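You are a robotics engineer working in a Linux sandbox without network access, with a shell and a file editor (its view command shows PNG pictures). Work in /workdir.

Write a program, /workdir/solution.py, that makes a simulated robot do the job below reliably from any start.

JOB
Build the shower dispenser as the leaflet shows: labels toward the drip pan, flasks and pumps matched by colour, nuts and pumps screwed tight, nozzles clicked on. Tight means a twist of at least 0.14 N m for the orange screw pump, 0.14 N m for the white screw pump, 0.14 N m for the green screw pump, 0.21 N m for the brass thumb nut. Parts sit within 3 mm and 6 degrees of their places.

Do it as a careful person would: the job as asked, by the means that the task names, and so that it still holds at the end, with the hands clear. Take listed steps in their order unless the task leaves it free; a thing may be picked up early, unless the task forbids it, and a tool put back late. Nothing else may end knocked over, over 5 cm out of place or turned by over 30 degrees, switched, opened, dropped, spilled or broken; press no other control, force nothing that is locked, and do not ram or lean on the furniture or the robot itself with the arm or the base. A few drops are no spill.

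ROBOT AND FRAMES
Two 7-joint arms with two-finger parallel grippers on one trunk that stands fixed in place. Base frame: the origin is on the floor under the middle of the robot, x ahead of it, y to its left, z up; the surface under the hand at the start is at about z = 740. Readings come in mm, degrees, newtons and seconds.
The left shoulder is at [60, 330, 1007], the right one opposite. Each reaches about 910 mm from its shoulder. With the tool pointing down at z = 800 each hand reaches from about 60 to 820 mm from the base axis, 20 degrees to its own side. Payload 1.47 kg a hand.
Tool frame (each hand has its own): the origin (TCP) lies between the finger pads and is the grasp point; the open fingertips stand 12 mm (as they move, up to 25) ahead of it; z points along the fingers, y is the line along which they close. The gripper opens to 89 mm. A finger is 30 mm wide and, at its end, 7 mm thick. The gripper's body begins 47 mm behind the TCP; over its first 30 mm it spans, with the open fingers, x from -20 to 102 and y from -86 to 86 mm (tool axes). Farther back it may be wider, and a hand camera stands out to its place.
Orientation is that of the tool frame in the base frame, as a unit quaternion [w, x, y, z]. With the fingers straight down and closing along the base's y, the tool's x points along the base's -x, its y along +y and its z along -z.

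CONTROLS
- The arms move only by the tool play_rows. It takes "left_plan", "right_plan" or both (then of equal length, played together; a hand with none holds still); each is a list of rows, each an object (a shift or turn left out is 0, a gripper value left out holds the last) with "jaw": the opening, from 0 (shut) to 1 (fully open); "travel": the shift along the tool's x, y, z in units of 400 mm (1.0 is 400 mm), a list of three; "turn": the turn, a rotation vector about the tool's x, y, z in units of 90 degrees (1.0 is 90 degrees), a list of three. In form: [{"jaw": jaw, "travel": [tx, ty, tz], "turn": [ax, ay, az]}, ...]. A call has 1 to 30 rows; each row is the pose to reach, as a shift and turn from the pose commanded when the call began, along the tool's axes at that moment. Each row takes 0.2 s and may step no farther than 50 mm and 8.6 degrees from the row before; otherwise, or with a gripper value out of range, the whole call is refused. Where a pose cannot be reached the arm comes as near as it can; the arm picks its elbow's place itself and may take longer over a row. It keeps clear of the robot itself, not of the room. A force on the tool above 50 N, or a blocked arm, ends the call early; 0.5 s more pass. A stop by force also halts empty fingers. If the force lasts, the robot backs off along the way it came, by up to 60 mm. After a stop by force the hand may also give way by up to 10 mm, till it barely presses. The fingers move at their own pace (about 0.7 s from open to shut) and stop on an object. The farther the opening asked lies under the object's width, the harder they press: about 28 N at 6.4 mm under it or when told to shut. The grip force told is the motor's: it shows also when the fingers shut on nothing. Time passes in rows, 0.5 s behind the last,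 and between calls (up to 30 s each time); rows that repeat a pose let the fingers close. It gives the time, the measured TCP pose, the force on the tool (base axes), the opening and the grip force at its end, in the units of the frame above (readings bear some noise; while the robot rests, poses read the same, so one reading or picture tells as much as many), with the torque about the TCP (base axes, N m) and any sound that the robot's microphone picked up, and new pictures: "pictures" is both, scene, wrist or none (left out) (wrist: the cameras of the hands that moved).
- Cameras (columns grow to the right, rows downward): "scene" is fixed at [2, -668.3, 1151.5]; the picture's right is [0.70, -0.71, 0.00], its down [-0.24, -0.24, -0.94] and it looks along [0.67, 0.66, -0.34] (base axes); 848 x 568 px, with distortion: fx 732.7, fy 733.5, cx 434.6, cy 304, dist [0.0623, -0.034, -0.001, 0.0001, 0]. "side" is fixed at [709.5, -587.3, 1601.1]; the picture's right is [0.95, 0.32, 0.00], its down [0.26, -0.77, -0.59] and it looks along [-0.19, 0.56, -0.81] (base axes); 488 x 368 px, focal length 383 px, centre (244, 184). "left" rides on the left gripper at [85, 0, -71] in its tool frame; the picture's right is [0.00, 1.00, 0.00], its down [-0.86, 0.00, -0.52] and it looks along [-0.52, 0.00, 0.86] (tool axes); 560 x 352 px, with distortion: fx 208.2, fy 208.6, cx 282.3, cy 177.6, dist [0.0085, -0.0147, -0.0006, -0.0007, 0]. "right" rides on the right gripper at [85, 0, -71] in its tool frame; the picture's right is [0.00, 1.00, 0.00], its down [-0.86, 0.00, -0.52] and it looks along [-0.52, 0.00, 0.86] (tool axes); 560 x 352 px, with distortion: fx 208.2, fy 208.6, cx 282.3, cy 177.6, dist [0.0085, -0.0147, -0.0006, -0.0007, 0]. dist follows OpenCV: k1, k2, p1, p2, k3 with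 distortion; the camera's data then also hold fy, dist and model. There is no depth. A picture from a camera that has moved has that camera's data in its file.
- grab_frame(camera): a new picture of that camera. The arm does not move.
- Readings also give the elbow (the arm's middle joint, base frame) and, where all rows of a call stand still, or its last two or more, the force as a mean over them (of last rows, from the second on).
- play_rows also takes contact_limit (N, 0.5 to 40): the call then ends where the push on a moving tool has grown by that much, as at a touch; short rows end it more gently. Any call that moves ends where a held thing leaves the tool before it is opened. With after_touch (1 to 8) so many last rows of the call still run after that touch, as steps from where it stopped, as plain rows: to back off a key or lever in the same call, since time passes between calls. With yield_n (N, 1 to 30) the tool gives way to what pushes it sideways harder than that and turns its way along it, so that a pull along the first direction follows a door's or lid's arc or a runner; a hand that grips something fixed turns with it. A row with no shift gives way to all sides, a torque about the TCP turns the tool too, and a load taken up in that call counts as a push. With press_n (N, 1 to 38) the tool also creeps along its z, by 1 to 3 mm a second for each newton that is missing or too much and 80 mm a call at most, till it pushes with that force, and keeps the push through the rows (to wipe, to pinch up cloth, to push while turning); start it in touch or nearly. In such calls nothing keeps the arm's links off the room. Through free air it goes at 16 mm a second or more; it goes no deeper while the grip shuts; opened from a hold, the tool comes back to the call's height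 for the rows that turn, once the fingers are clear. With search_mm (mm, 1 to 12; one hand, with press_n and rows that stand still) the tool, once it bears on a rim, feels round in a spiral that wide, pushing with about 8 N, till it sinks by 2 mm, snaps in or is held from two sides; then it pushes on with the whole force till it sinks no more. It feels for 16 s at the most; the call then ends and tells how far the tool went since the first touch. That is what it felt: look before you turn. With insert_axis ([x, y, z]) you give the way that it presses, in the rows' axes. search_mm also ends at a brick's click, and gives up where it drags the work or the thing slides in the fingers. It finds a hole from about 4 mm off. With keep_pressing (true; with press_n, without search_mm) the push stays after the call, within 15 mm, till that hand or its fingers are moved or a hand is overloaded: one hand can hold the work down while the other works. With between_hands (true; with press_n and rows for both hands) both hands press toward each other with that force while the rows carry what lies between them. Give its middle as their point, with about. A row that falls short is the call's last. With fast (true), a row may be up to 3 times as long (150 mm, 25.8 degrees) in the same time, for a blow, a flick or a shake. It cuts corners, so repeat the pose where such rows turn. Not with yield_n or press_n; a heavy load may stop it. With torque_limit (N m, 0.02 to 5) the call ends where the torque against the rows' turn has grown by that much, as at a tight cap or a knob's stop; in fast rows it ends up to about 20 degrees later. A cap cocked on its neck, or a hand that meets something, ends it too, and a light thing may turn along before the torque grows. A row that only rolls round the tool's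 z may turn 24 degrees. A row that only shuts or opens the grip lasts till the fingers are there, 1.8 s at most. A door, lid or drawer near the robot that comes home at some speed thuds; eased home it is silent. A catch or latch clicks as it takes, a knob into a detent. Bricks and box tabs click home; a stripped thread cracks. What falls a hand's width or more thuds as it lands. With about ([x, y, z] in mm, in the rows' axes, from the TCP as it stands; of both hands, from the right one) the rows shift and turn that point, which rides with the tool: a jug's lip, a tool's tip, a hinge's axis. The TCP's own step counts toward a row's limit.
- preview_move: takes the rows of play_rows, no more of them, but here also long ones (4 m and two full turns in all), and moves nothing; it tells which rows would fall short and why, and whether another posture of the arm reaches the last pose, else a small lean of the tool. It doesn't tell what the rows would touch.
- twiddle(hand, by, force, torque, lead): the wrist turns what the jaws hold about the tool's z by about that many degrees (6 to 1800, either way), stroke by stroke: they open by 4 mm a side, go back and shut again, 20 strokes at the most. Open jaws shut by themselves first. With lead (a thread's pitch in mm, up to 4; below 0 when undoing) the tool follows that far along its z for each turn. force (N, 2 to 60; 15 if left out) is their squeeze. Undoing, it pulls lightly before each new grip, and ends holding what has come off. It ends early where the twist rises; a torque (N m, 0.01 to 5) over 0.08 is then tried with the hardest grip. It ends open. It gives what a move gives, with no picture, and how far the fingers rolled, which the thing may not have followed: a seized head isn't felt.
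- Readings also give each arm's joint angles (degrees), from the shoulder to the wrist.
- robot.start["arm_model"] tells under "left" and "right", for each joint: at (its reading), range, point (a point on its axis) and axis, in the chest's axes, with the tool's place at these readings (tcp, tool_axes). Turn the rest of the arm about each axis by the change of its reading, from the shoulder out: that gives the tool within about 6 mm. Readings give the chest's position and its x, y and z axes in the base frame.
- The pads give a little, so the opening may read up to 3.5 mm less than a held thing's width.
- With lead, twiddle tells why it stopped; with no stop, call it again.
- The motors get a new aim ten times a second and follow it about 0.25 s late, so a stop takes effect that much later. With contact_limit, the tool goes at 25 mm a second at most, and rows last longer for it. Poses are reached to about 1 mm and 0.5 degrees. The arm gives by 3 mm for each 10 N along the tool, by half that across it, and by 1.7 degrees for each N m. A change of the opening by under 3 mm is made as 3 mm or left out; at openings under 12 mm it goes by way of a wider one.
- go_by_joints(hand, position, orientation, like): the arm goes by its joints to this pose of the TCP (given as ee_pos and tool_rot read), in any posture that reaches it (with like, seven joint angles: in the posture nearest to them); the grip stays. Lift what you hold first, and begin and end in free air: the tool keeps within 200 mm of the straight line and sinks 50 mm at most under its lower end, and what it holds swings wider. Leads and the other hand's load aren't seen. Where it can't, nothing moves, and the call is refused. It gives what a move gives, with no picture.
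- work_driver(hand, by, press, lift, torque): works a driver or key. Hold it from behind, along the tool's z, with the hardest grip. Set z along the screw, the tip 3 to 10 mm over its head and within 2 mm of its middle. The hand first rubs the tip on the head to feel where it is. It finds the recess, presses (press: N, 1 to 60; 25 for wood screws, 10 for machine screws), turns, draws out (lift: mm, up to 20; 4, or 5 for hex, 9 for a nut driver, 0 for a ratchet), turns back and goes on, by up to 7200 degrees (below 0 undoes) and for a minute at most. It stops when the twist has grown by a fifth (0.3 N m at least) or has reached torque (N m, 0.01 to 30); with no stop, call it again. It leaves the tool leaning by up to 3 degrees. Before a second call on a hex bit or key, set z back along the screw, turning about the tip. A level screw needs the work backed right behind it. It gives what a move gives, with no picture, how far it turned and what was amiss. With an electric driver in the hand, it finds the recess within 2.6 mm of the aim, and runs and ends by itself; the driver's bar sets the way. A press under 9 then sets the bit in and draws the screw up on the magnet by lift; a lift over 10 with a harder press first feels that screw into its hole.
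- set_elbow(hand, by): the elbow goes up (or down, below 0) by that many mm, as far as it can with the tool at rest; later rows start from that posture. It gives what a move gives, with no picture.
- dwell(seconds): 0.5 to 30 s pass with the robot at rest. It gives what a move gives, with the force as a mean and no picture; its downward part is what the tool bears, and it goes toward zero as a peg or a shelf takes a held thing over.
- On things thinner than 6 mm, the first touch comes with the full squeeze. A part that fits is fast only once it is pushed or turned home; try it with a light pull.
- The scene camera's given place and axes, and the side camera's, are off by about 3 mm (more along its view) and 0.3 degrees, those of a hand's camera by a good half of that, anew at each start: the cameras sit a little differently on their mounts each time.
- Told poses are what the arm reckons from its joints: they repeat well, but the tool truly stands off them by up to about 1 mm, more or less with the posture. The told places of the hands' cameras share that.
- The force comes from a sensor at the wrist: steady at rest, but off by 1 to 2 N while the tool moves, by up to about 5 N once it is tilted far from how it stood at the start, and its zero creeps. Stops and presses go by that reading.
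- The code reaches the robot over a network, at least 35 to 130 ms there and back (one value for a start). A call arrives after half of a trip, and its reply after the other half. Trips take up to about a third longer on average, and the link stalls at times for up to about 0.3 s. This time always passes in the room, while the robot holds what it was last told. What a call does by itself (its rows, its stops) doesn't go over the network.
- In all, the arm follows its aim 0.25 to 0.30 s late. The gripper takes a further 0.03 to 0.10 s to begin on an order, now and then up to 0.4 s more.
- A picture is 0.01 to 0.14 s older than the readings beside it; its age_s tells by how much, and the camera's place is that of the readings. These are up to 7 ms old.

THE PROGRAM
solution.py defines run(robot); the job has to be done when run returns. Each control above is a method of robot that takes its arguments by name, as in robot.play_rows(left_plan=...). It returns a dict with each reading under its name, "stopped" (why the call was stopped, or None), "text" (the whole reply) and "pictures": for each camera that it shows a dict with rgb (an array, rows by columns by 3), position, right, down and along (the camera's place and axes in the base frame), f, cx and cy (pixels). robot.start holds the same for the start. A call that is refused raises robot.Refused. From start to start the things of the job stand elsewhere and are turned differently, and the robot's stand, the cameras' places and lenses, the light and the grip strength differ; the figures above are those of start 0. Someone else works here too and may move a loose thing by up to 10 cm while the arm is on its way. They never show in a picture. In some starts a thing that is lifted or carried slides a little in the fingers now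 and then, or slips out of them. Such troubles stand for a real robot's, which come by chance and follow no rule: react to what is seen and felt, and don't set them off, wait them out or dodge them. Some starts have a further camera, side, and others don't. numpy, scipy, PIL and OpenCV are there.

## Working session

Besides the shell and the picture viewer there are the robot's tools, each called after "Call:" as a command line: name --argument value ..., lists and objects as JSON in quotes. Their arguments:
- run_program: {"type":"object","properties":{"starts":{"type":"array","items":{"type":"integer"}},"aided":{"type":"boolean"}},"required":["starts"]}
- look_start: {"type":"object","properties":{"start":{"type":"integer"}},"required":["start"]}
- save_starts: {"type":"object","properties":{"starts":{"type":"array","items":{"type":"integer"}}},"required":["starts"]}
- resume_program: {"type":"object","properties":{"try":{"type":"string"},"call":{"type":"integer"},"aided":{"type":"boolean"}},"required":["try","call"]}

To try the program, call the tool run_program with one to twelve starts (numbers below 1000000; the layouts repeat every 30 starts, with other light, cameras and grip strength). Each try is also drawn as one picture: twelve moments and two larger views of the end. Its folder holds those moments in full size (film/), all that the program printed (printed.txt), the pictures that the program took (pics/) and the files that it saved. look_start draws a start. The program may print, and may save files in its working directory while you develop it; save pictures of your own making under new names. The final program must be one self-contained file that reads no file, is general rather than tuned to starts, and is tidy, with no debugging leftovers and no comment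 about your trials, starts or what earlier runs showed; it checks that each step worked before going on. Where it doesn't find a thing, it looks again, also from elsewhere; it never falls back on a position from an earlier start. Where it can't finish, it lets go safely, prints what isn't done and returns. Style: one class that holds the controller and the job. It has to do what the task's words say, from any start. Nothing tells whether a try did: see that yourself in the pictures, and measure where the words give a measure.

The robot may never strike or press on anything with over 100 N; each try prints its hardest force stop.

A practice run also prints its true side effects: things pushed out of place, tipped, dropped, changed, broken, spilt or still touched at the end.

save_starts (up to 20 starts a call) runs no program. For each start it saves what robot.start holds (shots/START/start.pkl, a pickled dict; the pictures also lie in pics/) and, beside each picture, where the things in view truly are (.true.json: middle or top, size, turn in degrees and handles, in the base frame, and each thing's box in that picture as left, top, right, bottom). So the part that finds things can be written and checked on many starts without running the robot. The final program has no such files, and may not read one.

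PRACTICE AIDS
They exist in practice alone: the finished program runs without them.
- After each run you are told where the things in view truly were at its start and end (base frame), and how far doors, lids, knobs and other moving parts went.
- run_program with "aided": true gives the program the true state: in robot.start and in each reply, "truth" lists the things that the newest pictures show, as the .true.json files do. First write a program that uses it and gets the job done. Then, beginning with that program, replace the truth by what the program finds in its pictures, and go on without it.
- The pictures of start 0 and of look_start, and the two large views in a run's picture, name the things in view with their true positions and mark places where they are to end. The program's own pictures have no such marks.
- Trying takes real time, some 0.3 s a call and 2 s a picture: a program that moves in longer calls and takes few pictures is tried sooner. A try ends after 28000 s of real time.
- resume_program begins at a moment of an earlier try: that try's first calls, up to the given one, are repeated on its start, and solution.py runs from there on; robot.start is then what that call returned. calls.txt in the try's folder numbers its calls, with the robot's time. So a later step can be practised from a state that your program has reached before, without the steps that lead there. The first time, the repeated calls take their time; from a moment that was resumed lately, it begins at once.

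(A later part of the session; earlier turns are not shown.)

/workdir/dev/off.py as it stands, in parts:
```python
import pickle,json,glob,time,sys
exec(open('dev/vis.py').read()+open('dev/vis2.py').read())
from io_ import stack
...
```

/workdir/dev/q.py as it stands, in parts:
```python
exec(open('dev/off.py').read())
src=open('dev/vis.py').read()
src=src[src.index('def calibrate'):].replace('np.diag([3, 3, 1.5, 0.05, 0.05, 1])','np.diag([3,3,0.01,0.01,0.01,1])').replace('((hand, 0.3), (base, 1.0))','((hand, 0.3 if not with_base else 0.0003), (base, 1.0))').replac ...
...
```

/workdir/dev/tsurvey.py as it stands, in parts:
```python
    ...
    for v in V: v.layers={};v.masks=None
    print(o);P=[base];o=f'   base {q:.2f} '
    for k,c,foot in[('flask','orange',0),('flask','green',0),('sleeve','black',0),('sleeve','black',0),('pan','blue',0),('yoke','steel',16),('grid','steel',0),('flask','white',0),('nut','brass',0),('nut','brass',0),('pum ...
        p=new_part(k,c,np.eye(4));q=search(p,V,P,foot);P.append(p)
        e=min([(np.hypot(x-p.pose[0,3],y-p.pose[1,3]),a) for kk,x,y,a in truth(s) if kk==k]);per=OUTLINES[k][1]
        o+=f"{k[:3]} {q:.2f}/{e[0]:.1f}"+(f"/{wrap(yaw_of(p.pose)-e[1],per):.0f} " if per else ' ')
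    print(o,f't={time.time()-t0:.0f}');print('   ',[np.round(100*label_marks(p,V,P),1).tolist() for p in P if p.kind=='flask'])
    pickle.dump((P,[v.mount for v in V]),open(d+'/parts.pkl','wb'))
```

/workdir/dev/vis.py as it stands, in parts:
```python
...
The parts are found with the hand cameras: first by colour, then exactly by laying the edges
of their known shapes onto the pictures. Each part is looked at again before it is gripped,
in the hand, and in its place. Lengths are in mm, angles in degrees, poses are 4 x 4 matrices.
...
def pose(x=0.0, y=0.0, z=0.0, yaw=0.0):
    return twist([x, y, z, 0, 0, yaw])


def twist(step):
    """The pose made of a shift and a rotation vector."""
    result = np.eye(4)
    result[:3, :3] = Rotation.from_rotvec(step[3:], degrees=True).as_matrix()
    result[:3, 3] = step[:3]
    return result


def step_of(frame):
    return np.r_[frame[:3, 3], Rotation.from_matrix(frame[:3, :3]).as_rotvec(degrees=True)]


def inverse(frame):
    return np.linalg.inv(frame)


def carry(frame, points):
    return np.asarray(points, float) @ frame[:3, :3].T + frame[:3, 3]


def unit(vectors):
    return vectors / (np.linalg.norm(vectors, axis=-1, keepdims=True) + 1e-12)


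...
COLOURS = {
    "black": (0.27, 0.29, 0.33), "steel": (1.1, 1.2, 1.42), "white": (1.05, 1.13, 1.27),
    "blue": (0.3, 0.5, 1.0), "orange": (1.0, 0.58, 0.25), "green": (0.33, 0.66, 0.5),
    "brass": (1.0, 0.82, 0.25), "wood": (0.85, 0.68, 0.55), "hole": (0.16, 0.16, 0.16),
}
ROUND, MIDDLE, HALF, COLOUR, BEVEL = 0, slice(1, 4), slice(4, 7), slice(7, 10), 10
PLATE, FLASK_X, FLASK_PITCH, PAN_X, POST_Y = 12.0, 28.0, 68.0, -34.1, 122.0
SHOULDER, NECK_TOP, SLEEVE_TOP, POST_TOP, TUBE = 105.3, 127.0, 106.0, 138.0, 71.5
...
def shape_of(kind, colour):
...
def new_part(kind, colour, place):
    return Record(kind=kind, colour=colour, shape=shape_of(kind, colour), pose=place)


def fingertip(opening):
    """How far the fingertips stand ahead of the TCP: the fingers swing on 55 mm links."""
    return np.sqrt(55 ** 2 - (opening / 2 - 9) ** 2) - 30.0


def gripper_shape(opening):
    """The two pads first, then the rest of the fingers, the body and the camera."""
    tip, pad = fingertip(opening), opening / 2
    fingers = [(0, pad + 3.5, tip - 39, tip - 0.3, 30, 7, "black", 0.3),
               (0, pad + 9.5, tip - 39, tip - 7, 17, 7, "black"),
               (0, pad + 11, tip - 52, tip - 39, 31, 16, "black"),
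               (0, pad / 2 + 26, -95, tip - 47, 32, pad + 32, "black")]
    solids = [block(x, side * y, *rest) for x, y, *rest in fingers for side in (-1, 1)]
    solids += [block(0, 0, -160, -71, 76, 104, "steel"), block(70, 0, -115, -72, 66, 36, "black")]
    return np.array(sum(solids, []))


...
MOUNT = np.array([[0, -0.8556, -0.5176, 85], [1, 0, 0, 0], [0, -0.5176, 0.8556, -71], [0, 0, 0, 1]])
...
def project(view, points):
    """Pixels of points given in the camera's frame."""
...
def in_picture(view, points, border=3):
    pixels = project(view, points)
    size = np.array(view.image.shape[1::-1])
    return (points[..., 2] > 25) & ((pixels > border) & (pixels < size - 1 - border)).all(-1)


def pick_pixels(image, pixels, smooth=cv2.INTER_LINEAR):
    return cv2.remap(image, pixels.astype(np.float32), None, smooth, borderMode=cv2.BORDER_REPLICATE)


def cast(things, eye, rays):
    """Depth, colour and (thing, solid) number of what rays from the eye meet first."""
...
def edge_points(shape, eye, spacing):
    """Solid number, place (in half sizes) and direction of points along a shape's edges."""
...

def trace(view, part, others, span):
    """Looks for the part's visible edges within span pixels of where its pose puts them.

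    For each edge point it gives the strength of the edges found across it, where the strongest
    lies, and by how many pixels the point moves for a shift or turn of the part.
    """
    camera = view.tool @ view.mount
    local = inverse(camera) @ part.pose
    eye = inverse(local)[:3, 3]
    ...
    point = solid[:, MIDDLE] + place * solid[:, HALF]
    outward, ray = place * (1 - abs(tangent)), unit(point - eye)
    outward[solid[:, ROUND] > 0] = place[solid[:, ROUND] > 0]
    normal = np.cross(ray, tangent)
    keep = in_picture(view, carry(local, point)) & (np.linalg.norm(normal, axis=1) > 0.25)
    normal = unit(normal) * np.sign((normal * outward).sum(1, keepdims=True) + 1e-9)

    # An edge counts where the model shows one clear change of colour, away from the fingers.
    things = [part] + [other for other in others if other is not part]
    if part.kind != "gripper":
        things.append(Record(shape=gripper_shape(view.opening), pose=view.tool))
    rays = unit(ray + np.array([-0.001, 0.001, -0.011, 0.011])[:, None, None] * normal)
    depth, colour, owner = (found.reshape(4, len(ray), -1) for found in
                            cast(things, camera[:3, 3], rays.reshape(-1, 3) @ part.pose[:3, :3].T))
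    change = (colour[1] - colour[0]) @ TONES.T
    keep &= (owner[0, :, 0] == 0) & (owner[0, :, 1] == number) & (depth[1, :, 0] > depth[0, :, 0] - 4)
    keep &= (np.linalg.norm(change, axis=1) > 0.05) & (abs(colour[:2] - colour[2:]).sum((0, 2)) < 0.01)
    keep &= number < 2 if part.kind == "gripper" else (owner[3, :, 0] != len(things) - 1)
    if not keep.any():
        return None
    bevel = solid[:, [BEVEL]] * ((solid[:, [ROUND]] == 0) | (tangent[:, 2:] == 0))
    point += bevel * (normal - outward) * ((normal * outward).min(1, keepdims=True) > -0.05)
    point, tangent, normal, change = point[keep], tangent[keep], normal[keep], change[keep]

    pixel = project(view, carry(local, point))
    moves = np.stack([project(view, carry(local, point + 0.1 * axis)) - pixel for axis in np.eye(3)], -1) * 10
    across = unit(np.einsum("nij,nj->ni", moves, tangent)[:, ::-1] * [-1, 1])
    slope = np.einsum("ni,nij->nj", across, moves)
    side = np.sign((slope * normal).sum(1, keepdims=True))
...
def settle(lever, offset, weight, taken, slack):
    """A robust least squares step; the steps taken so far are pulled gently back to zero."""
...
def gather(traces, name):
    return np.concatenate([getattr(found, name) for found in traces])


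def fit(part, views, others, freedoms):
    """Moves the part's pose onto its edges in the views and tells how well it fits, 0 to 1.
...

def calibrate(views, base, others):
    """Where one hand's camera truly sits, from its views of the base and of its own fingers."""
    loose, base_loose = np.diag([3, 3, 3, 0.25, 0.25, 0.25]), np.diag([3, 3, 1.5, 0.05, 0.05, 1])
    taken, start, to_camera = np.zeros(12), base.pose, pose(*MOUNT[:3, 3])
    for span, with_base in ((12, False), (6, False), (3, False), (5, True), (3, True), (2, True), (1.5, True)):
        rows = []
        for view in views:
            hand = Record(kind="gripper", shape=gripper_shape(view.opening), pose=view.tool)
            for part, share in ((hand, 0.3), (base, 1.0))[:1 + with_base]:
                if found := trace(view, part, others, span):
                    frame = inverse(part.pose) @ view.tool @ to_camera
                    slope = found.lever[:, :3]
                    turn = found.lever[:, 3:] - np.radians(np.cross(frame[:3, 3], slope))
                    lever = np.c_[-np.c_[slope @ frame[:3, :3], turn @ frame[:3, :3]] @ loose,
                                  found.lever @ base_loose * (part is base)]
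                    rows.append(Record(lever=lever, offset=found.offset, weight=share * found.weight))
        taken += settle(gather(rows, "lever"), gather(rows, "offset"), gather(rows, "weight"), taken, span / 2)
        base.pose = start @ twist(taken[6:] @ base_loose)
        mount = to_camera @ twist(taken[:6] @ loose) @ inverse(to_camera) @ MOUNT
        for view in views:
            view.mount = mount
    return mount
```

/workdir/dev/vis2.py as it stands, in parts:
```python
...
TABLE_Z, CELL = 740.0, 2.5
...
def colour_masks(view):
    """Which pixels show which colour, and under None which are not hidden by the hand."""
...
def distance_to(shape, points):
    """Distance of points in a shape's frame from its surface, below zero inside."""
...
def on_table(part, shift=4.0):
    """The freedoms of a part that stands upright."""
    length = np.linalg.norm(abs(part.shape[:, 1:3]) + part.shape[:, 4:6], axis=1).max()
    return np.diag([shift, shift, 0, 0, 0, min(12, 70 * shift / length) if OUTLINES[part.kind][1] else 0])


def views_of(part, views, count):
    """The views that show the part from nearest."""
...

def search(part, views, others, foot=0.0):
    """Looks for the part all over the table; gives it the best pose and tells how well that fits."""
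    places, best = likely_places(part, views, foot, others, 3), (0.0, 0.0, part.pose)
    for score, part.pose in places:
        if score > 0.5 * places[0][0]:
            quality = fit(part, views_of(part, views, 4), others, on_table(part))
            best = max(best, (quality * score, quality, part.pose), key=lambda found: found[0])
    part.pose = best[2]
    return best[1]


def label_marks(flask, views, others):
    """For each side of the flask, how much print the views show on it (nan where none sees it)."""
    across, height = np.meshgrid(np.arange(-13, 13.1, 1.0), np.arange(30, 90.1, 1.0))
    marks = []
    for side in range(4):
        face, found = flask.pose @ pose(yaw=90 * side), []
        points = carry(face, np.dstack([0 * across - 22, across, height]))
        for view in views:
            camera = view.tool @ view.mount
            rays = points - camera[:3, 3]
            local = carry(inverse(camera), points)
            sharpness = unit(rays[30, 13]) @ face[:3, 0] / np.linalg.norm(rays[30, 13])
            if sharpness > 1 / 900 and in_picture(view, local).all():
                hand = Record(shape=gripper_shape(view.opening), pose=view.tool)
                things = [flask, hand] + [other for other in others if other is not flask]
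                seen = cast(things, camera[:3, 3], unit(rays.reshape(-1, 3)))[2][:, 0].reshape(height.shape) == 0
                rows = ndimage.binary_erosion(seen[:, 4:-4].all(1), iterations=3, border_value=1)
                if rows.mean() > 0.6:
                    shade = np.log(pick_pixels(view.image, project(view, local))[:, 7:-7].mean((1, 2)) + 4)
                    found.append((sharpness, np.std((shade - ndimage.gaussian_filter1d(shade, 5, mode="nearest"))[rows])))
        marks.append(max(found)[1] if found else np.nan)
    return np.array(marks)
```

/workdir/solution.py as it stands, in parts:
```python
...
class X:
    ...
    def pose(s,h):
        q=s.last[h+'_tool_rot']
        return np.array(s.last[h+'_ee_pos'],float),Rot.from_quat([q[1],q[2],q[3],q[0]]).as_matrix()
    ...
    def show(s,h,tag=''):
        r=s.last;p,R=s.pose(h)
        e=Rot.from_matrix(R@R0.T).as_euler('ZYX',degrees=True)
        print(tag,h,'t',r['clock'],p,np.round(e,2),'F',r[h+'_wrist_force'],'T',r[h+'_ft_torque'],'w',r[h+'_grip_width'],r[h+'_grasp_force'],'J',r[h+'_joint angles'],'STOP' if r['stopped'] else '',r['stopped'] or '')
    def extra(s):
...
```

View /workdir/v/a.png

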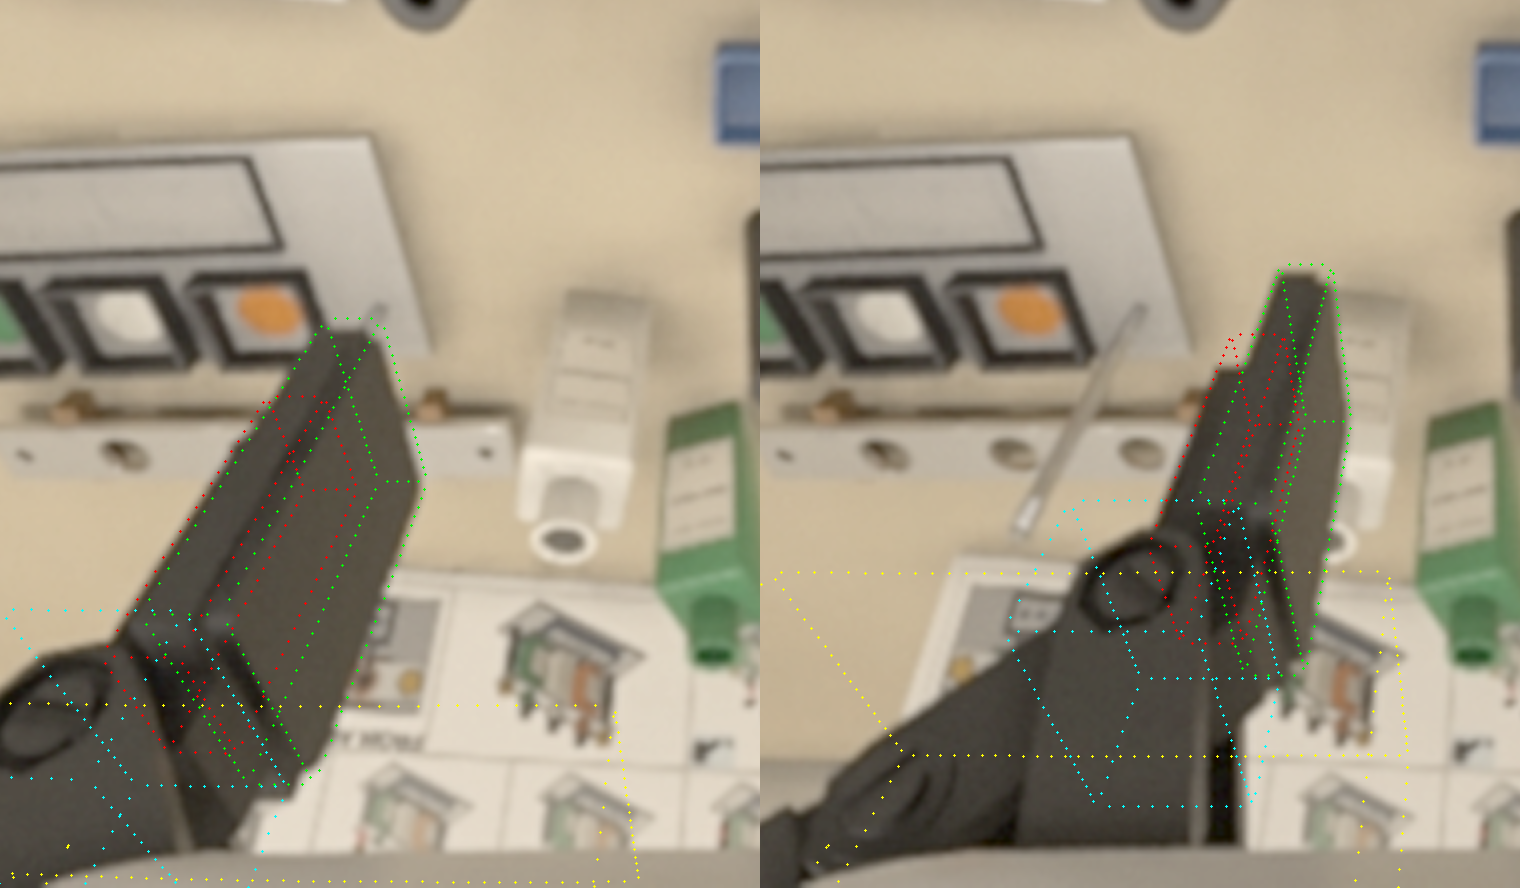

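```bash
cd /workdir && python3 - <<'EOF'
s=open('dev/vis.py').read()
i=s.index('def calibrate')
s=s[:i]+'''def calibrate(views, base, others):
    """Where one hand's camera truly sits, from its views of the base."""
    loose, base_loose = np.diag([3, 3, 3, 0.25, 0.25, 0.25]), np.diag([3, 3, 0.05, 0.02, 0.02, 1])
    taken, start, to_camera = np.zeros(12), base.pose, pose(*MOUNT[:3, 3])
    for span in (7, 5, 3, 2, 1.5):
        rows = []
        for view in views:
            if found := trace(view, base, others, span):
                frame = inverse(base.pose) @ view.tool @ to_camera
                slope = found.lever[:, :3]
                turn = found.lever[:, 3:] - np.radians(np.cross(frame[:3, 3], slope))
                found.lever = np.c_[-np.c_[slope @ frame[:3, :3], turn @ frame[:3, :3]] @ loose,
                                    found.lever @ base_loose]
                rows.append(found)
        taken += settle(gather(rows, "lever"), gather(rows, "offset"), gather(rows, "weight"), taken, span / 2)
        base.pose = start @ twist(taken[6:] @ base_loose)
        mount = to_camera @ twist(taken[:6] @ loose) @ inverse(to_camera) @ MOUNT
        for view in views:
            view.mount, view.layers = mount, {}
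    return mount
'''
s=s.replace('''    things = [part] + [other for other in others if other is not part]
    if part.kind != "gripper":
        things.append(Record(shape=gripper_shape(view.opening), pose=view.tool))
''','''    things = scenery(view, part, others)
''')
s=s.replace('''    keep &= number < 2 if part.kind == "gripper" else (owner[3, :, 0] != len(things) - 1)
''','')
s=s.replace('''def trace(view''','''def scenery(view, part, others):
    """The part, and after it all that may hide it in the view."""
    hand = Record(shape=gripper_shape(view.opening), pose=view.tool)
    return [part, hand] + [other for other in others if other is not part]


def trace(view''')
s=s.replace('''    if not keep.any():
        return None
    bevel''','''    keep &= owner[3, :, 0] != 1
    if not keep.any():
        return None
    bevel''')
s=s.replace('''"""The two pads first, then the rest of the fingers, the body and the camera."""''','''"""The fingers, then the body and the camera."""''')
s=s.replace('''(0, pad + 3.5, tip - 39, tip - 0.3, 30, 7, "black", 0.3)''','''(0, pad + 3.5, tip - 39, tip, 30, 7, "black")''')
s=s.replace('''    return Record(kind=kind, colour=colour, shape=shape_of(kind, colour), pose=place)''','''    return Record(kind=kind, colour=colour, shape=shape_of(kind, colour), pose=place, seat=None)''')
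open('dev/vis.py','w').write(s)

s=open('dev/vis2.py').read()
s=s.replace('''    for score, part.pose in places:
        if score > 0.5 * places[0][0]:
            quality = fit(part, views_of(part, views, 4), others, on_table(part))
            best = max(best, (quality * score, quality, part.pose), key=lambda found: found[0])
''','''    for (score, place), turn in itertools.product(places, (0, 30, 60) if part.kind == "flask" else [0]):
        if score > 0.5 * places[0][0]:
            part.pose = place @ pose(yaw=turn)
            quality = fit(part, views_of(part, views, 4), others, on_table(part))
            best = max(best, (quality * score, quality, part.pose), key=lambda found: found[0])
''')
s=s.replace('''                hand = Record(shape=gripper_shape(view.opening), pose=view.tool)
                things = [flask, hand] + [other for other in others if other is not flask]
                seen = cast(things, camera[:3, 3], unit(rays.reshape(-1, 3)))[2][:, 0].reshape(height.shape) == 0
''','''                owner = cast(scenery(view, flask, others), camera[:3, 3], unit(rays.reshape(-1, 3)))[2]
                seen = owner[:, 0].reshape(height.shape) == 0
''')
s=s.replace('''def search(part''','''def colour_share(part, views, others):
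    """The share of the part's visible surface that shows its colour (nan if it is hidden)."""
    own = (part.shape[:, COLOUR] == np.log(COLOURS[part.colour])).all(1)
    spread = np.random.default_rng(0).uniform(-0.8, 0.8, (120, 1, 3))
    points = carry(part.pose, (part.shape[own, MIDDLE] + spread * part.shape[own, HALF]).reshape(-1, 3))
    shown = []
    for view in views:
        camera = view.tool @ view.mount
        local = carry(inverse(camera), points)
        owner = cast(scenery(view, part, others), camera[:3, 3], unit(points - camera[:3, 3]))[2]
        masks, pixels = colour_masks(view), project(view, local)[None]
        seen = in_picture(view, local) & (owner[:, 0] == 0) & (pick_pixels(masks[None], pixels)[0] > 0.9)
        shown += list(pick_pixels(masks[part.colour], pixels)[0][seen][own[owner[seen, 1]]])
    return np.mean(shown) if len(shown) > 0.25 * len(points) else np.nan


def search(part''')
open('dev/vis2.py','w').write(s)

s=open('dev/tsurvey.py').read()
s=s.replace('''P.append(p)
        e=''','''P.append(p)
    for p in P[1:]:
        k=p.kind;q=fit(p,views_of(p,V,4),P,on_table(p,2));sh=colour_share(p,views_of(p,V,2),P)
        e=''').replace('{q:.2f}/{e[0]:.1f}','{q:.2f}/{sh:.2f}/{e[0]:.1f}').replace('print(o);P=[base]','P=[base]').replace("o=f'   base {q:.2f} '","o=f'{s} base {q:.2f} '")
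open('dev/tsurvey.py','w').write(s)
EOF
(python3 dev/tsurvey.py 0 1 9 16 > /tmp/a.txt &  python3 dev/tsurvey.py 23 12 2 28 > /tmp/b.txt; wait); cat /tmp/a.txt /tmp/b.txt
```

```text
0 base 0.48 fla 0.61/0.69/0.9/0 fla 0.79/0.74/0.7/1 sle 0.97/1.00/0.9 sle 0.69/0.94/0.8 pan 0.81/0.95/0.6/-0 yok 0.75/1.00/0.3/0 gri 0.63/1.00/0.4/-0 fla 0.52/0.95/0.2/-0 nut 0.81/0.98/71.8 nut 0.66/0.96/1.0 pum 0.53/1.00/0.4 pum 0.55/0.94/0.2 pum 0.60/0.66/0.3 noz 0.95/0.99/0.4/1 noz 0.92/0.64/0.3/0 noz 0.92/0.29/0.7/-0  t=26
    [[nan, 5.5, nan, nan], [5.7, nan, nan, nan], [0.4, nan, nan, 3.3]]
1 base 0.48 fla 0.66/0.86/0.9/1 fla 0.67/0.97/1.1/-0 sle 0.88/0.99/1.4 sle 0.89/0.87/0.8 pan 0.80/0.96/1.3/0 yok 0.80/0.99/0.3/0 gri 0.63/0.96/1.7/-1 fla 0.43/0.87/0.5/0 nut 0.76/0.98/125.6 nut 0.71/0.98/1.5 pum 0.54/1.00/0.8 pum 0.54/0.96/0.6 pum 0.54/0.60/0.9 noz 0.97/1.00/1.5/1 noz 0.91/0.99/1.9/1 noz 0.92/0.64/1.3/0  t=24
    [[nan, 0.5, nan, nan], [4.1, 0.5, nan, nan], [3.6, 0.5, nan, nan]]
16 base 0.47 fla 0.68/0.93/0.6/-0 fla 0.59/0.69/0.4/0 sle 0.93/1.00/0.6 sle 0.86/0.98/0.4 pan 0.82/0.67/1.2/0 yok 0.69/1.00/0.4/-0 gri 0.62/0.99/0.3/-0 fla 0.54/0.85/0.4/-0 nut 0.78/0.98/2.0 nut 0.71/0.96/109.8 pum 0.50/0.99/1.9 pum 0.50/0.93/1.4 pum 0.54/0.68/2.1 noz 0.92/0.99/2.3/-0 noz 0.92/0.52/2.1/0 noz 0.85/0.93/2.2/1  t=24
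    [[6.0, 0.5, nan, nan], [0.0, nan, nan, 9.6], [4.6, 0.5, nan, nan]]
9 base 0.66 fla 0.69/0.97/0.3/1 fla 0.48/0.42/0.7/1 sle 0.92/1.00/0.7 sle 0.84/0.97/0.5 pan 0.71/0.99/0.4/0 yok 0.75/0.98/1.2/-0 gri 0.59/0.98/0.7/0 fla 0.54/0.98/0.7/0 nut 0.88/0.98/0.9 nut 0.81/0.97/103.4 pum 0.54/1.00/1.0 pum 0.56/0.94/0.7 pum 0.59/0.67/1.2 noz 0.96/1.00/1.5/0 noz 0.97/0.89/1.1/-0 noz 0.90/0.61/0.3/0  t=24
    [[nan, 0.9, nan, nan], [6.9, 1.0, nan, nan], [nan, 0.5, nan, nan]]
12 base 0.36 fla 0.51/0.83/0.6/-0 fla 0.66/0.94/0.9/-1 sle 0.93/1.00/1.0 sle 0.89/0.94/0.8 pan 0.77/0.99/1.1/-0 yok 0.83/0.99/1.2/-0 gri 0.62/1.00/0.3/-0 fla 0.58/0.90/0.3/1 nut 0.81/0.99/1.1 nut 0.76/0.97/71.5 pum 0.55/1.00/1.2 pum 0.57/0.96/0.9 pum 0.61/0.68/1.1 noz 0.90/0.96/0.4/0 noz 0.96/0.53/0.9/0 noz 0.90/0.70/1.1/0  t=25
    [[0.3, nan, nan, 6.5], [0.4, nan, nan, 7.5], [5.3, 0.5, nan, nan]]
2 base 0.56 fla 0.63/0.95/0.4/0 fla 0.60/0.84/1.0/1 sle 0.95/0.97/0.9 sle 0.87/0.99/0.4 pan 0.78/0.66/1.2/1 yok 0.70/0.99/0.3/0 gri 0.66/0.99/1.0/-0 fla 0.49/0.87/0.8/1 nut 0.69/0.96/112.1 nut 0.66/0.96/1.6 pum 0.48/1.00/0.6 pum 0.54/0.95/0.4 pum 0.58/0.64/0.7 noz 0.96/1.00/1.3/0 noz 0.90/0.99/1.1/0 noz 0.80/0.49/1.6/-1  t=22
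    [[5.9, 1.1, nan, nan], [7.5, 0.9, nan, nan], [5.3, 0.6, nan, nan]]
23 base 0.52 fla 0.74/0.99/0.6/0 fla 0.65/0.84/0.4/-0 sle 0.94/0.99/0.4 sle 0.86/0.97/1.1 pan 0.85/0.93/0.4/-0 yok 0.78/1.00/1.1/-0 gri 0.63/0.99/1.2/0 fla 0.36/0.56/1.0/1 nut 0.75/0.96/1.5 nut 0.76/0.95/60.6 pum 0.55/1.00/1.4 pum 0.53/0.94/1.1 pum 0.60/0.66/1.5 noz 0.91/0.88/0.8/-0 noz 0.84/0.99/1.3/0 noz 0.91/0.51/1.2/1  t=24
    [[1.0, nan, nan, 4.5], [10.2, 1.6, nan, nan], [0.6, 3.8, 0.5, nan]]
28 base 0.53 fla 0.78/0.96/0.6/1 fla 0.67/0.82/0.5/2 sle 0.96/1.00/0.2 sle 0.92/1.00/1.2 pan 0.85/1.00/0.4/0 yok 0.83/1.00/0.9/-0 gri 0.64/0.98/0.9/0 fla 0.50/0.85/0.7/0 nut 0.87/0.99/86.1 nut 0.78/0.51/0.3 pum 0.59/1.00/1.1 pum 0.58/0.95/0.8 pum 0.58/0.65/1.2 noz 0.95/0.94/1.0/0 noz 0.96/1.00/1.2/0 noz 0.84/0.99/0.3/0  t=24
    [[4.3, 0.6, nan, nan], [7.4, 0.5, nan, nan], [0.6, nan, nan, 3.9]]
```

```bash
cd /workdir && cat > dev/job.py <<'EOF'


# --------------------------------------------------------------------------- grips and reach

SIDES = {"left": 1, "right": -1}
DOWN = np.diag([-1.0, 1.0, -1.0, 1.0])
OPEN, ROLLS = 88.7, (15, 300)
ANY_YAW = range(0, 360, 15)
# Per kind: the width that is gripped, the lowest level of the fingertips, how far behind the tips
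# the part's axis passes, the yaws of the hand, the turn that leaves the part looking the same,
# and how far above its place the part first meets what takes it.
GRIPS = {
    "pan": Record(width=42, level=8, depth=8, yaws=(90, 270), period=180, entry=5),
    "grid": Record(width=5.5, level=19, depth=6, yaws=(90, 270), period=180, entry=17),
    "flask": Record(width=44, level=72, depth=18, yaws=(0, 90, 180, 270), period=360, entry=14),
    "sleeve": Record(width=22, level=72, depth=18, yaws=ANY_YAW, period=15, entry=126),
    "yoke": Record(width=38, level=-7, depth=10, yaws=(90, 270), period=180, entry=21),
    "nut": Record(width=28, level=4, depth=8, yaws=ANY_YAW, period=15, entry=14),
    "pump": Record(width=32, level=3, depth=8, yaws=ANY_YAW, period=15, entry=TUBE + 15),
    "nozzle": Record(width=22, level=3, depth=8, yaws=(0, 180), period=360, entry=10),
}
LEAFLET = np.array([(800 + 0.5 * z, y, TABLE_Z + z) for y in range(-200, 201, 20) for z in range(0, 271, 15)])


def tool_pose(x, y, z, yaw, pitch=0.0):
    """A hand that points down; at yaw 0 its camera is on the robot's side."""
    return pose(x, y, z, yaw) @ twist([0, 0, 0, 0, pitch, 0]) @ DOWN


def grasp_of(grip, yaw, pitch):
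    """The tool's pose in the frame of the part that it holds."""
    lean = np.radians(pitch)
    height = grip.level + 15 * abs(np.sin(lean)) + grip.depth * np.cos(lean)
    return tool_pose(0, 0, height, yaw, pitch) @ pose(z=grip.depth - fingertip(grip.width))


def to_wrist(hand, tool):
    return tool[:3, 3] - 247 * tool[:3, 2] - [60, 330 * SIDES[hand], 1007]


def spare_reach(hand, tool):
    x, y, z = to_wrist(hand, tool) @ tool[:3, :3]
    return 649 - np.hypot(np.hypot(x, y) - 76, z)


def bearing(hand, tool):
    x, y, _ = to_wrist(hand, tool)
    return np.degrees(np.arctan2(y, x))


def roll_of(hand, tool):
    """The wrist's roll, from 0 to 360: at both ends the camera faces the shoulder."""
    yaw = np.degrees(np.arctan2(-tool[0, 1], tool[1, 1]))
    return (SIDES[hand] * (yaw - bearing(hand, tool)) + 20) % 360 - 20


def path(hand, start, end, stride):
    """Rows from one tool pose to another that turn the way round which the wrist allows."""
    turn = SIDES[hand] * (roll_of(hand, end) - roll_of(hand, start)) + bearing(hand, end) - bearing(hand, start)
    lean = step_of(inverse(pose(yaw=turn) @ start) @ end)[3:]
    shift = end[:3, 3] - start[:3, 3]
    count = 1 + int(max(np.linalg.norm(shift) / stride, (abs(turn) + np.linalg.norm(lean)) / 8.2))
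    rows = []
    for share in np.arange(1, count + 1) / count:
        rows.append(pose(yaw=share * turn) @ start @ twist([0, 0, 0, *share * lean]))
        rows[-1][:3, 3] = start[:3, 3] + share * shift
    return rows


def raised(frame, height):
    return pose(z=height) @ frame


def at_level(frame, level):
    return raised(frame, level - frame[2, 3])


def surface(thing):
    """Points along all edges of a thing, in the base frame."""
    number, place, _ = edge_points(thing.shape, np.array([0, 1e3, 0]), 5)
    return carry(thing.pose, thing.shape[number, MIDDLE] + place * thing.shape[number, HALF])


def clearance(tool, opening, points):
    points = points[np.linalg.norm(points - tool[:3, 3], axis=1) < 170]
    return distance_to(gripper_shape(opening), carry(inverse(tool), points)).min(initial=50)


# -------------------------------------------------------------------------------- the job

class Builder:
    """Moves the two arms, keeps track of the parts and builds the dispenser."""

    def __init__(self, robot):
        self.robot, self.now = robot, robot.start
        self.aim = {hand: self.tool(hand) for hand in SIDES}
        self.mounts = {hand: MOUNT for hand in SIDES}
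        self.base, self.parts, self.held = None, [], None

    # ---- moving

    def tool(self, hand):
        frame = pose(*self.now[hand + "_ee_pos"])
        frame[:3, :3] = Rotation.from_quat(np.roll(self.now[hand + "_tool_rot"], -1)).as_matrix()
        return frame

    def width(self, hand):
        return self.now[hand + "_grip_width"]

    def play(self, hand, poses, opening=None, **options):
        """Plays tool poses as rows, and keeps track of the pose that is commanded."""
        steps = [step_of(inverse(self.aim[hand]) @ frame) for frame in poses]
        rows = [{"travel": (step[:3] / 400).tolist(), "turn": (step[3:] / 90).tolist()} for step in steps]
        if opening is not None:
            rows[0]["jaw"] = float(np.clip(opening / OPEN, 0, 1))
        self.now = self.robot.play_rows(**{hand + "_plan": rows}, **options)
        miss = step_of(inverse(poses[-1]) @ self.tool(hand))
        arrived = not self.now["stopped"] and "press_n" not in options and np.linalg.norm(miss[:3]) < 4
        self.aim[hand] = poses[-1] @ twist(miss * (0.15 if arrived else 1))
        if self.held:
            self.held.pose = self.tool(hand) @ inverse(self.held.grasp)
        return arrived

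    def move(self, hand, target, opening=None, stride=40, rest=0, **options):
        """Goes straight to a pose and tells whether it got there."""
        rows = path(hand, self.aim[hand], target, stride)
        while len(rows) > 20:
            if not self.play(hand, rows[:16], opening):
                return False
            rows = rows[16:]
        return self.play(hand, rows + [target] * rest, opening, **options)

    def top(self):
        return max([surface(part)[:, 2].max() for part in self.parts if part is not self.held], default=900)

    def travel(self, hand, target, opening=None):
        """Goes up, across and down to a pose, with the hand and its load over everything."""
        lowest = self.tool(hand)[2, 3] - 35
        if self.held:
            lowest = min(lowest, surface(self.held)[:, 2].min())
        level = self.top() + 12 + self.tool(hand)[2, 3] - lowest
        start = self.aim[hand]
        if start[2, 3] < level - 1:
            self.move(hand, at_level(start, level))
        if not self.move(hand, at_level(target, max(level, target[2, 3])), opening):
            print("travel fell short", self.now["text"][-400:])
        if target[2, 3] < level - 1:
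            self.move(hand, target)

    def grip(self, hand, opening):
        self.play(hand, [self.aim[hand]] * 2, opening)

    def park(self, hand):
        self.travel(hand, tool_pose(380, 440 * SIDES[hand], 1020, 60 * SIDES[hand]))

    # ---- looking

    def look(self, hand):
        self.play(hand, [self.aim[hand]] * 2, pictures="wrist")
        lens, tool = self.now["pictures"][hand], self.tool(hand)
        axes = np.transpose([lens["right"], lens["down"], lens["along"]])
        tool[:3, :3] = Rotation.from_matrix(axes @ MOUNT[:3, :3].T).as_matrix()
        image = cv2.GaussianBlur(np.asarray(lens["rgb"], np.float32), (0, 0), 0.6)
        return Record(image=image, lens=lens, tool=tool, mount=self.mounts[hand],
                      opening=self.width(hand), masks=None, layers={})

    def survey(self):
        views = {hand: [] for hand in SIDES}
        self.park("right")
        for hand, side in SIDES.items():
            for x, y, z, yaw in ((470, 290, 1000, 15), (620, 290, 1000, 15), (590, 280, 980, 90),
                                 (570, 40, 950, 90), (540, 20, 950, 180), (580, 10, 950, 0)):
                self.travel(hand, tool_pose(x, side * y, z, side * yaw), OPEN)
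                views[hand].append(self.look(hand))
            self.park(hand)
        both = views["left"] + views["right"]
        self.base = new_part("base", "black", np.eye(4))
        search(self.base, both, [])
        self.parts = [self.base]
        for hand in SIDES:
            self.mounts[hand] = calibrate(views[hand], self.base, self.parts)
        for kind, colour in (("flask", "orange"), ("flask", "green"), *[("sleeve", "black")] * 2, ("pan", "blue"),
                             ("yoke", "steel"), ("grid", "steel"), ("flask", "white"), *[("nut", "brass")] * 2,
                             ("pump", "orange"), ("pump", "green"), ("pump", "white"), *[("nozzle", "black")] * 3):
            part = new_part(kind, colour, np.eye(4))
            search(part, both, self.parts, {"yoke": 16, "pump": 81.3}.get(kind, 0))
            self.parts.append(part)
        for hand in SIDES:
            self.mounts[hand] = calibrate(views[hand], self.base, self.parts)
        for part in self.parts[1:]:
            quality = fit(part, views_of(part, both, 4), self.parts, on_table(part, 2))
            if part.kind == "flask":
                marks = label_marks(part, both, self.parts)
                part.pose = part.pose @ pose(yaw=90 * np.argmax(np.nan_to_num(marks, nan=0.02)))
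            print(part.kind, part.colour, show(part.pose), round(quality, 2))

    def refit_base(self, view):
        before = self.base.pose
        quality = fit(self.base, [view], self.parts, np.diag([2, 2, 1, 0.1, 0.1, 0.7]))
        print("  base", show(inverse(before) @ self.base.pose), round(quality, 2))
        for part in self.parts:
            if part.seat is not None:
                part.pose = self.base.pose @ part.seat

    def refit_held(self, view, freedoms):
        part = self.held
        part.pose = before = view.tool @ inverse(part.grasp)
        quality = fit(part, [view], self.parts, freedoms)
        part.grasp = inverse(part.pose) @ view.tool
        print("  held", show(inverse(before) @ part.pose), round(quality, 2))

    # ---- planning

    def effort(self, hand, tool, opening, points, level):
        """How awkward a tool pose is; infinite if the arm can't get there from above."""
        spare = min(spare_reach(hand, tool), spare_reach(hand, at_level(tool, level)))
        roll = roll_of(hand, tool)
        if spare < 5 or not ROLLS[0] < roll < ROLLS[1] or (gap := clearance(tool, opening, points)) < 1.5:
            return np.inf
        return 12 / min(gap, 15) + 20 / min(spare, 40) + abs(roll - 50) / 200

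    def plan(self, part, goal, hand):
        """The best grasp for the part, and the pose at which the part ends with it."""
        grip, best = GRIPS[part.kind], (np.inf, None, None)
        points = np.vstack([LEAFLET] + [surface(other) for other in self.parts if other is not part])
        foot = self.top() + 12 - (part.shape[:, 3] - part.shape[:, 6]).min()
        for pitch in (0, -8, 8, -15, 15, -20, 20, -25, 25, -30, 30, -36, 36):
            if abs(pitch) / 10 > best[0]:
                break
            grasps = {yaw: grasp_of(grip, yaw, pitch) for yaw in grip.yaws}
            pick, place = ({yaw: self.effort(hand, frame @ grasp, grip.width + room, points, foot + grasp[2, 3])
                            for yaw, grasp in grasps.items()} for frame, room in ((part.pose, 14), (goal, 8)))
            for here, there in itertools.product(grip.yaws, repeat=2):
                effort = pick[here] + place[there] + abs(pitch) / 10
                if (here - there) % grip.period == 0 and effort < best[0]:
                    best = effort, grasps[here], there - here
                    info = pitch, here, there
        print(" plan", part.kind, hand, round(best[0], 2), info if best[1] is not None else None)
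        return best

    # ---- working

    def pick(self, hand, part, grasp):
        grip = GRIPS[part.kind]
        above = surface(part)[:, 2].max() - part.pose[2, 3] - grip.level + 15
        self.travel(hand, at_level(part.pose @ grasp, self.top() + 50), grip.width + 30)
        for height in (above, None):
            before = part.pose
            quality = fit(part, [self.look(hand)], self.parts, on_table(part, 3))
            print("  seen", show(inverse(before) @ part.pose), round(quality, 2))
            if height:
                self.move(hand, raised(part.pose @ grasp, height), grip.width + 14)
        self.move(hand, part.pose @ grasp, contact_limit=6)
        self.grip(hand, 0)
        print("  width", self.width(hand), self.now["stopped"])
        self.held, part.grasp = part, inverse(part.pose) @ self.tool(hand)
        self.refit_held(self.look(hand), on_table(part, 1.5))

    def lower(self, hand, goal, limit):
        """Lowers the held part towards the goal till it touches; gives the height that is left."""
        self.move(hand, raised(goal @ self.held.grasp, -1.5), stride=20, contact_limit=limit)
        left = step_of(inverse(goal) @ self.held.pose)
        print("  lower", np.round(left, 1), self.now[hand + "_wrist_force"], self.now["stopped"] and self.now["stopped"][:70])
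        return left[2]

    def feel(self, hand, force):
        down = -self.aim[hand][2, :3]
        self.play(hand, [self.aim[hand]] * 3, press_n=force, search_mm=4, insert_axis=down.tolist())
        print("  feel", extra(self.now))

    def place(self, hand, part, seat):
        grip = GRIPS[part.kind]
        self.travel(hand, raised(self.base.pose @ seat @ part.grasp, grip.entry + 8))
        view = self.look(hand)
        self.refit_base(view)
        self.refit_held(view, np.diag([1.5, 1.5, 1, 1, 1, 1]))
        goal = self.base.pose @ seat
        self.move(hand, raised(goal @ part.grasp, grip.entry + 3), rest=2)
        slack = {"nut": 15, "pump": 16, "nozzle": 12}.get(part.kind, 2.5)
        for _ in range(3):
            if self.lower(hand, goal, 5) < slack:
                break
            self.feel(hand, 8)
        if part.kind == "nozzle":
            self.feel(hand, 30)
        self.look(hand)
        self.held, part.seat = None, inverse(self.base.pose) @ part.pose
        if part.kind in ("nut", "pump"):
            self.screw(hand, part)
        self.grip(hand, grip.width + 8)
        self.move(hand, raised(self.aim[hand], 45))
        view = self.look(hand)
        self.refit_base(view)
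        quality = fit(part, [view], self.parts, np.diag([1.5, 1.5, 3, 1, 1, 1]))
        part.seat = inverse(self.base.pose) @ part.pose
        print("  placed", show(inverse(seat) @ part.seat), round(quality, 2))

    def screw(self, hand, part):
        before = self.tool(hand)
        self.now = self.robot.twiddle(hand=hand, by=1800, lead=2.0, torque=0.3 if part.kind == "nut" else 0.2)
        self.aim[hand] = self.tool(hand)
        print("  screw", show(inverse(before) @ self.tool(hand)), extra(self.now))

    def install(self, kind, colour, seat, hands):
        loose = [part for part in self.parts if (part.kind, part.colour) == (kind, colour) and part.seat is None]
        plans = [(*self.plan(part, self.base.pose @ seat, hand), part, hand) for part in loose for hand in hands]
        _, grasp, turn, part, hand = min(plans, key=lambda plan: plan[0])
        other = "left" if hand == "right" else "right"
        if abs(self.tool(other)[1, 3]) < 400:
            self.park(other)
        self.pick(hand, part, grasp)
        self.place(hand, part, seat @ pose(yaw=turn))

    def steps(self):
        pockets = {"orange": FLASK_PITCH, "white": 0, "green": -FLASK_PITCH}
        yield "pan", "blue", pose(PAN_X, 0, PLATE), ["left"]
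        yield "grid", "steel", pose(PAN_X, 0, PLATE + 3), ["left"]
        for colour, y in pockets.items():
            yield "flask", colour, pose(FLASK_X, y, PLATE), ["left"]
        for y in (-POST_Y, POST_Y):
            yield "sleeve", "black", pose(FLASK_X, y, PLATE), ["left"]
        yield "yoke", "steel", pose(FLASK_X, 0, PLATE + SLEEVE_TOP + 8), ["left"]
        for y in (POST_Y, -POST_Y):
            yield "nut", "brass", pose(FLASK_X, y, PLATE + SLEEVE_TOP + 6), ["left", "right"]
        for colour, y in pockets.items():
            yield "pump", colour, pose(FLASK_X, y, PLATE + NECK_TOP - 14), ["right"]
        for colour, y in pockets.items():
            yield "nozzle", "black", pose(FLASK_X, y, PLATE + NECK_TOP + 11), ["right"]

    def build(self):
        self.survey()
        for step in self.steps():
            self.install(*step)
        for hand in SIDES:
            self.park(hand)


def run(robot):
    Builder(robot).build()
EOF
cat > dev/hook.py <<'EOF'


# ---- dev only
import pickle, base64, traceback, time, zlib
np.set_printoptions(suppress=True, linewidth=200, precision=2)
def show(f):
    s = step_of(f); return '(%.1f %.1f %.1f|%.1f %.1f %.1f)' % tuple(s)
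def extra(r):
    return ' | '.join(l[:400] for l in r['text'].split('\n') if l and not l.startswith(('left_', 'right_', 'chest', 'clock', 'left joints', 'right joints')))
class Tap:
    def __init__(s, robot): s.r, s.start, s.log = robot, robot.start, []
    def __getattr__(s, n):
        f = getattr(s.r, n)
        if not callable(f) or n == 'Refused': return f
        def g(**k):
            r = f(**k); s.log.append((n, k, dict(r))); return r
        return g
def run(robot):
    tap = Tap(robot); b = Builder(tap); first = 0; n0 = 0; cps = {}
    try:
        if STATE:
            first, n0, st = pickle.loads(zlib.decompress(base64.b64decode(STATE))); b.__dict__.update(st)
        else:
            b.survey()
        for i, step in enumerate(b.steps()):
            if i < first: continue
            cps[i] = pickle.dumps((i, n0 + len(tap.log), {k: v for k, v in b.__dict__.items() if k not in ('robot', 'now')}))
            if i >= LAST: break
            print(f'== step {i} {step[0]} {step[1]} call {n0 + len(tap.log)} t={b.now["clock"]} cpu={time.process_time():.0f}')
            b.install(*step)
        if EXTRA: exec(EXTRA, globals(), dict(b=b, self=b, robot=tap))
        for hand in SIDES: b.park(hand)
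    except Exception:
        print(traceback.format_exc()[-1200:])
    pickle.dump(cps, open('cps.pkl', 'wb')); pickle.dump(tap.log, open('log.pkl', 'wb'))
EOF
cat > dev/build.py <<'EOF'
# build.py [final] [from=RUN:STEP] [last=N] [extra=FILE]
import sys,pickle,base64,zlib,glob
a=dict(x.split('=') if '=' in x else (x,1) for x in sys.argv[1:])
s=''.join(open('/workdir/dev/'+f).read() for f in('vis.py','vis2.py','job.py'))
if 'final' not in a:
    st=''
    if 'from' in a:
        r,i=a['from'].split(':');d=glob.glob(f'/workdir/runs/{r}*')[0];c=pickle.load(open(d+'/cps.pkl','rb'))[int(i)]
        st=base64.b64encode(zlib.compress(c)).decode();print('resume',d,'call',pickle.loads(c)[1])
    s+=open('/workdir/dev/hook.py').read()+f"STATE={st!r}\nLAST={a.get('last',99)}\nEXTRA={open(a['extra']).read() if 'extra' in a else ''!r}\n"
open('/workdir/solution.py','w').write(s);compile(s,'s','exec')
EOF
python3 dev/build.py last=8
```

```text
(no output)
```

Call:
run_program --starts '[0]'

```text
start 0: the program ran to its end; ended at 390 s after 167 calls; force stops 0; side effects: none; picture: runs/006_start0/film.png
truly, at the start (base frame, mm): dispenser base middle [600.0, -40.0, 809.0], turned -88.0 degrees; square shampoo flask middle [756.0, 351.0, 803.0], turned -65.0 degrees; square conditioner flask middle [645.0, 188.0, 803.0], turned -101.0 degrees; square body wash flask middle [723.0, 243.0, 803.0], turned -70.0 degrees; yoke plate middle [715.0, 0.0, 759.0], turned -90.0 degrees; post sleeve middle [439.0, 167.0, 793.0], turned -95.0 degrees; post sleeve middle [587.0, 269.0, 793.0], turned -80.0 degrees; blue drip pan middle [515.0, 330.0, 750.0], turned -91.0 degrees; drip grid middle [446.0, 26.0, 755.0], turned -96.0 degrees; orange screw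 pump middle [670.0, -300.0, 803.0], turned -90.0 degrees; black nozzle middle [527.0, -219.0, 749.0], turned -96.0 degrees; white screw pump middle [670.0, -360.0, 803.0], turned -90.0 degrees; black nozzle middle [500.0, -290.0, 749.0], turned -107.0 degrees; green screw pump middle [670.0, -240.0, 803.0], turned -90.0 degrees; black nozzle middle [495.0, -385.0, 749.0], turned -116.0 degrees; brass thumb nut middle [406.0, -128.0, 750.0], turned -84.0 degrees
truly, at the end (base frame, mm): dispenser base middle [599.0, -40.0, 809.0], turned -88.0 degrees; square shampoo flask middle [626.0, 29.0, 816.0], turned -88.0 degrees; square conditioner flask middle [628.0, -39.0, 816.0], turned -89.0 degrees; square body wash flask middle [630.0, -107.0, 816.0], turned -87.0 degrees; yoke plate middle [715.0, 0.0, 759.0], turned -90.0 degrees; post sleeve middle [632.0, -161.0, 805.0], turned -43.0 degrees; post sleeve middle [624.0, 83.0, 805.0], turned -88.0 degrees; blue drip pan middle [565.0, -41.0, 762.0], turned -88.0 degrees; drip grid middle [566.0, -41.0, 771.0], turned -88.0 degrees; orange screw pump middle [670.0, -300.0, 803.0], turned -90.0 degrees; black nozzle middle [527.0, -219.0, 749.0], turned -96.0 degrees; white screw pump middle [670.0, -360.0, 803.0], turned -90.0 degrees; black nozzle middle [500.0, -290.0, 749.0], turned -107.0 degrees; green screw pump middle [670.0, -240.0, 803.0], turned -90.0 degrees; black nozzle middle [495.0, -385.0, 749.0], turned -116.0 degrees; brass thumb nut middle [406.0, -128.0, 750.0], turned -84.0 degrees
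0.0 0.0 0.0) 0.93
  seen (0.2 0.0 0.0|0.0 0.0 0.0) 0.83
  width 21.8 None
  held (0.5 -0.3 0.0|-0.0 -0.0 -0.0) 0.76
  base (0.2 1.8 -0.1|0.0 -0.0 0.0) 0.98
  held (-0.7 -0.2 0.1|-0.1 0.6 -0.0) 0.94
  lower [-0.8 -1.1  6.7  0.1  0.2 -0.1] [4.2, -3.8, -1.2] stopped in row 7 (left hand): the force on the tool changed by as much
  feel the left tool went since the first touch: [0.4, -0.8, -0.5]
  lower [-2.5 -1.4  2.7 -0.1  0.9 -0.9] [-0.2, -0.3, 1.0] stopped in row 1 (left hand): the force on the tool changed by as much
  feel the left tool went since the first touch: [-0.5, -0.3, -0.2]
  lower [-2.8 -0.6  2.4  0.4  0.5 -0.4] [-0.5, 0.0, 0.6] stopped in row 1 (left hand): the force on the tool changed by as much
  base (-1.2 0.0 0.4|-0.0 0.0 -0.3) 0.82
  placed (-1.4 -2.1 3.2|0.1 0.3 -0.4) 0.75
== step 6 sleeve black call 144 t=317.6 cpu=36
 plan sleeve left 4.0 (0, 45, 45)
  seen (0.2 -0.0 0.0|0.0 0.0 0.0) 0.94
  seen (0.1 -0.0 0.0|0.0 0.0 0.0) 0.95
  width 22.4 None
  held (0.0 -0.1 0.0|0.0 -0.0 -0.0) 0.81
  base (1.1 -3.4 0.2|-0.0 0.0 -0.1) 0.74
  held (-0.5 -0.2 1.1|0.2 0.4 -0.0) 0.96
  lower [0.3 0.2 3.4 0.  0.1 0.1] [-0.2, -0.3, 0.4] stopped in row 7 (left hand): the force on the tool changed by as much
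  feel the left tool went since the first touch: [-2.4, -0.2, -0.3]
  lower [-2.3 -0.2  2.9 -0.1  0.7 -0.4] [-0.9, 0.3, 1.0] stopped in row 1 (left hand): the force on the tool changed by as much
  feel the left tool went since the first touch: [-1.3, 0.2, -0.1] | stopped in row 3 (left hand): it sank and bears again, or is held from two sides; the commanded pose is now the measured one
  lower [-1.8 -0.1  2.9  0.   0.2 -0.4] [0.5, 0.1, 0.8] stopped in row 1 (left hand): the force on the tool changed by as much
  feel the left tool went since the first touch: [-0.4, 0.5, -0.4]
  base (-0.6 0.4 0.8|-0.0 -0.0 0.1) 0.69
  placed (-0.3 0.2 3.3|0.0 0.1 0.8) 0.95
== step 7 yoke steel call 167 t=390.3 cpu=38
 plan yoke left inf None
Traceback (most recent call last):
  File "solution.py", line 883, in run
    b.install(*step)
    ~~~~~~~~~^^^^^^^
  File "solution.py", line 825, in install
    self.pick(hand, part, grasp)
    ~~~~~~~~~^^^^^^^^^^^^^^^^^^^
  File "solution.py", line 760, in pick
    self.travel(hand, at_level(part.pose @ grasp, self.top() + 50), grip.width + 30)
                               ~~~~~~~~~~^~~~~~~
ValueError: matmul: Input operand 1 does not have enough dimensions (has 0, gufunc core with signature (n?,k),(k,m?)->(n?,m?) requires 1)
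```

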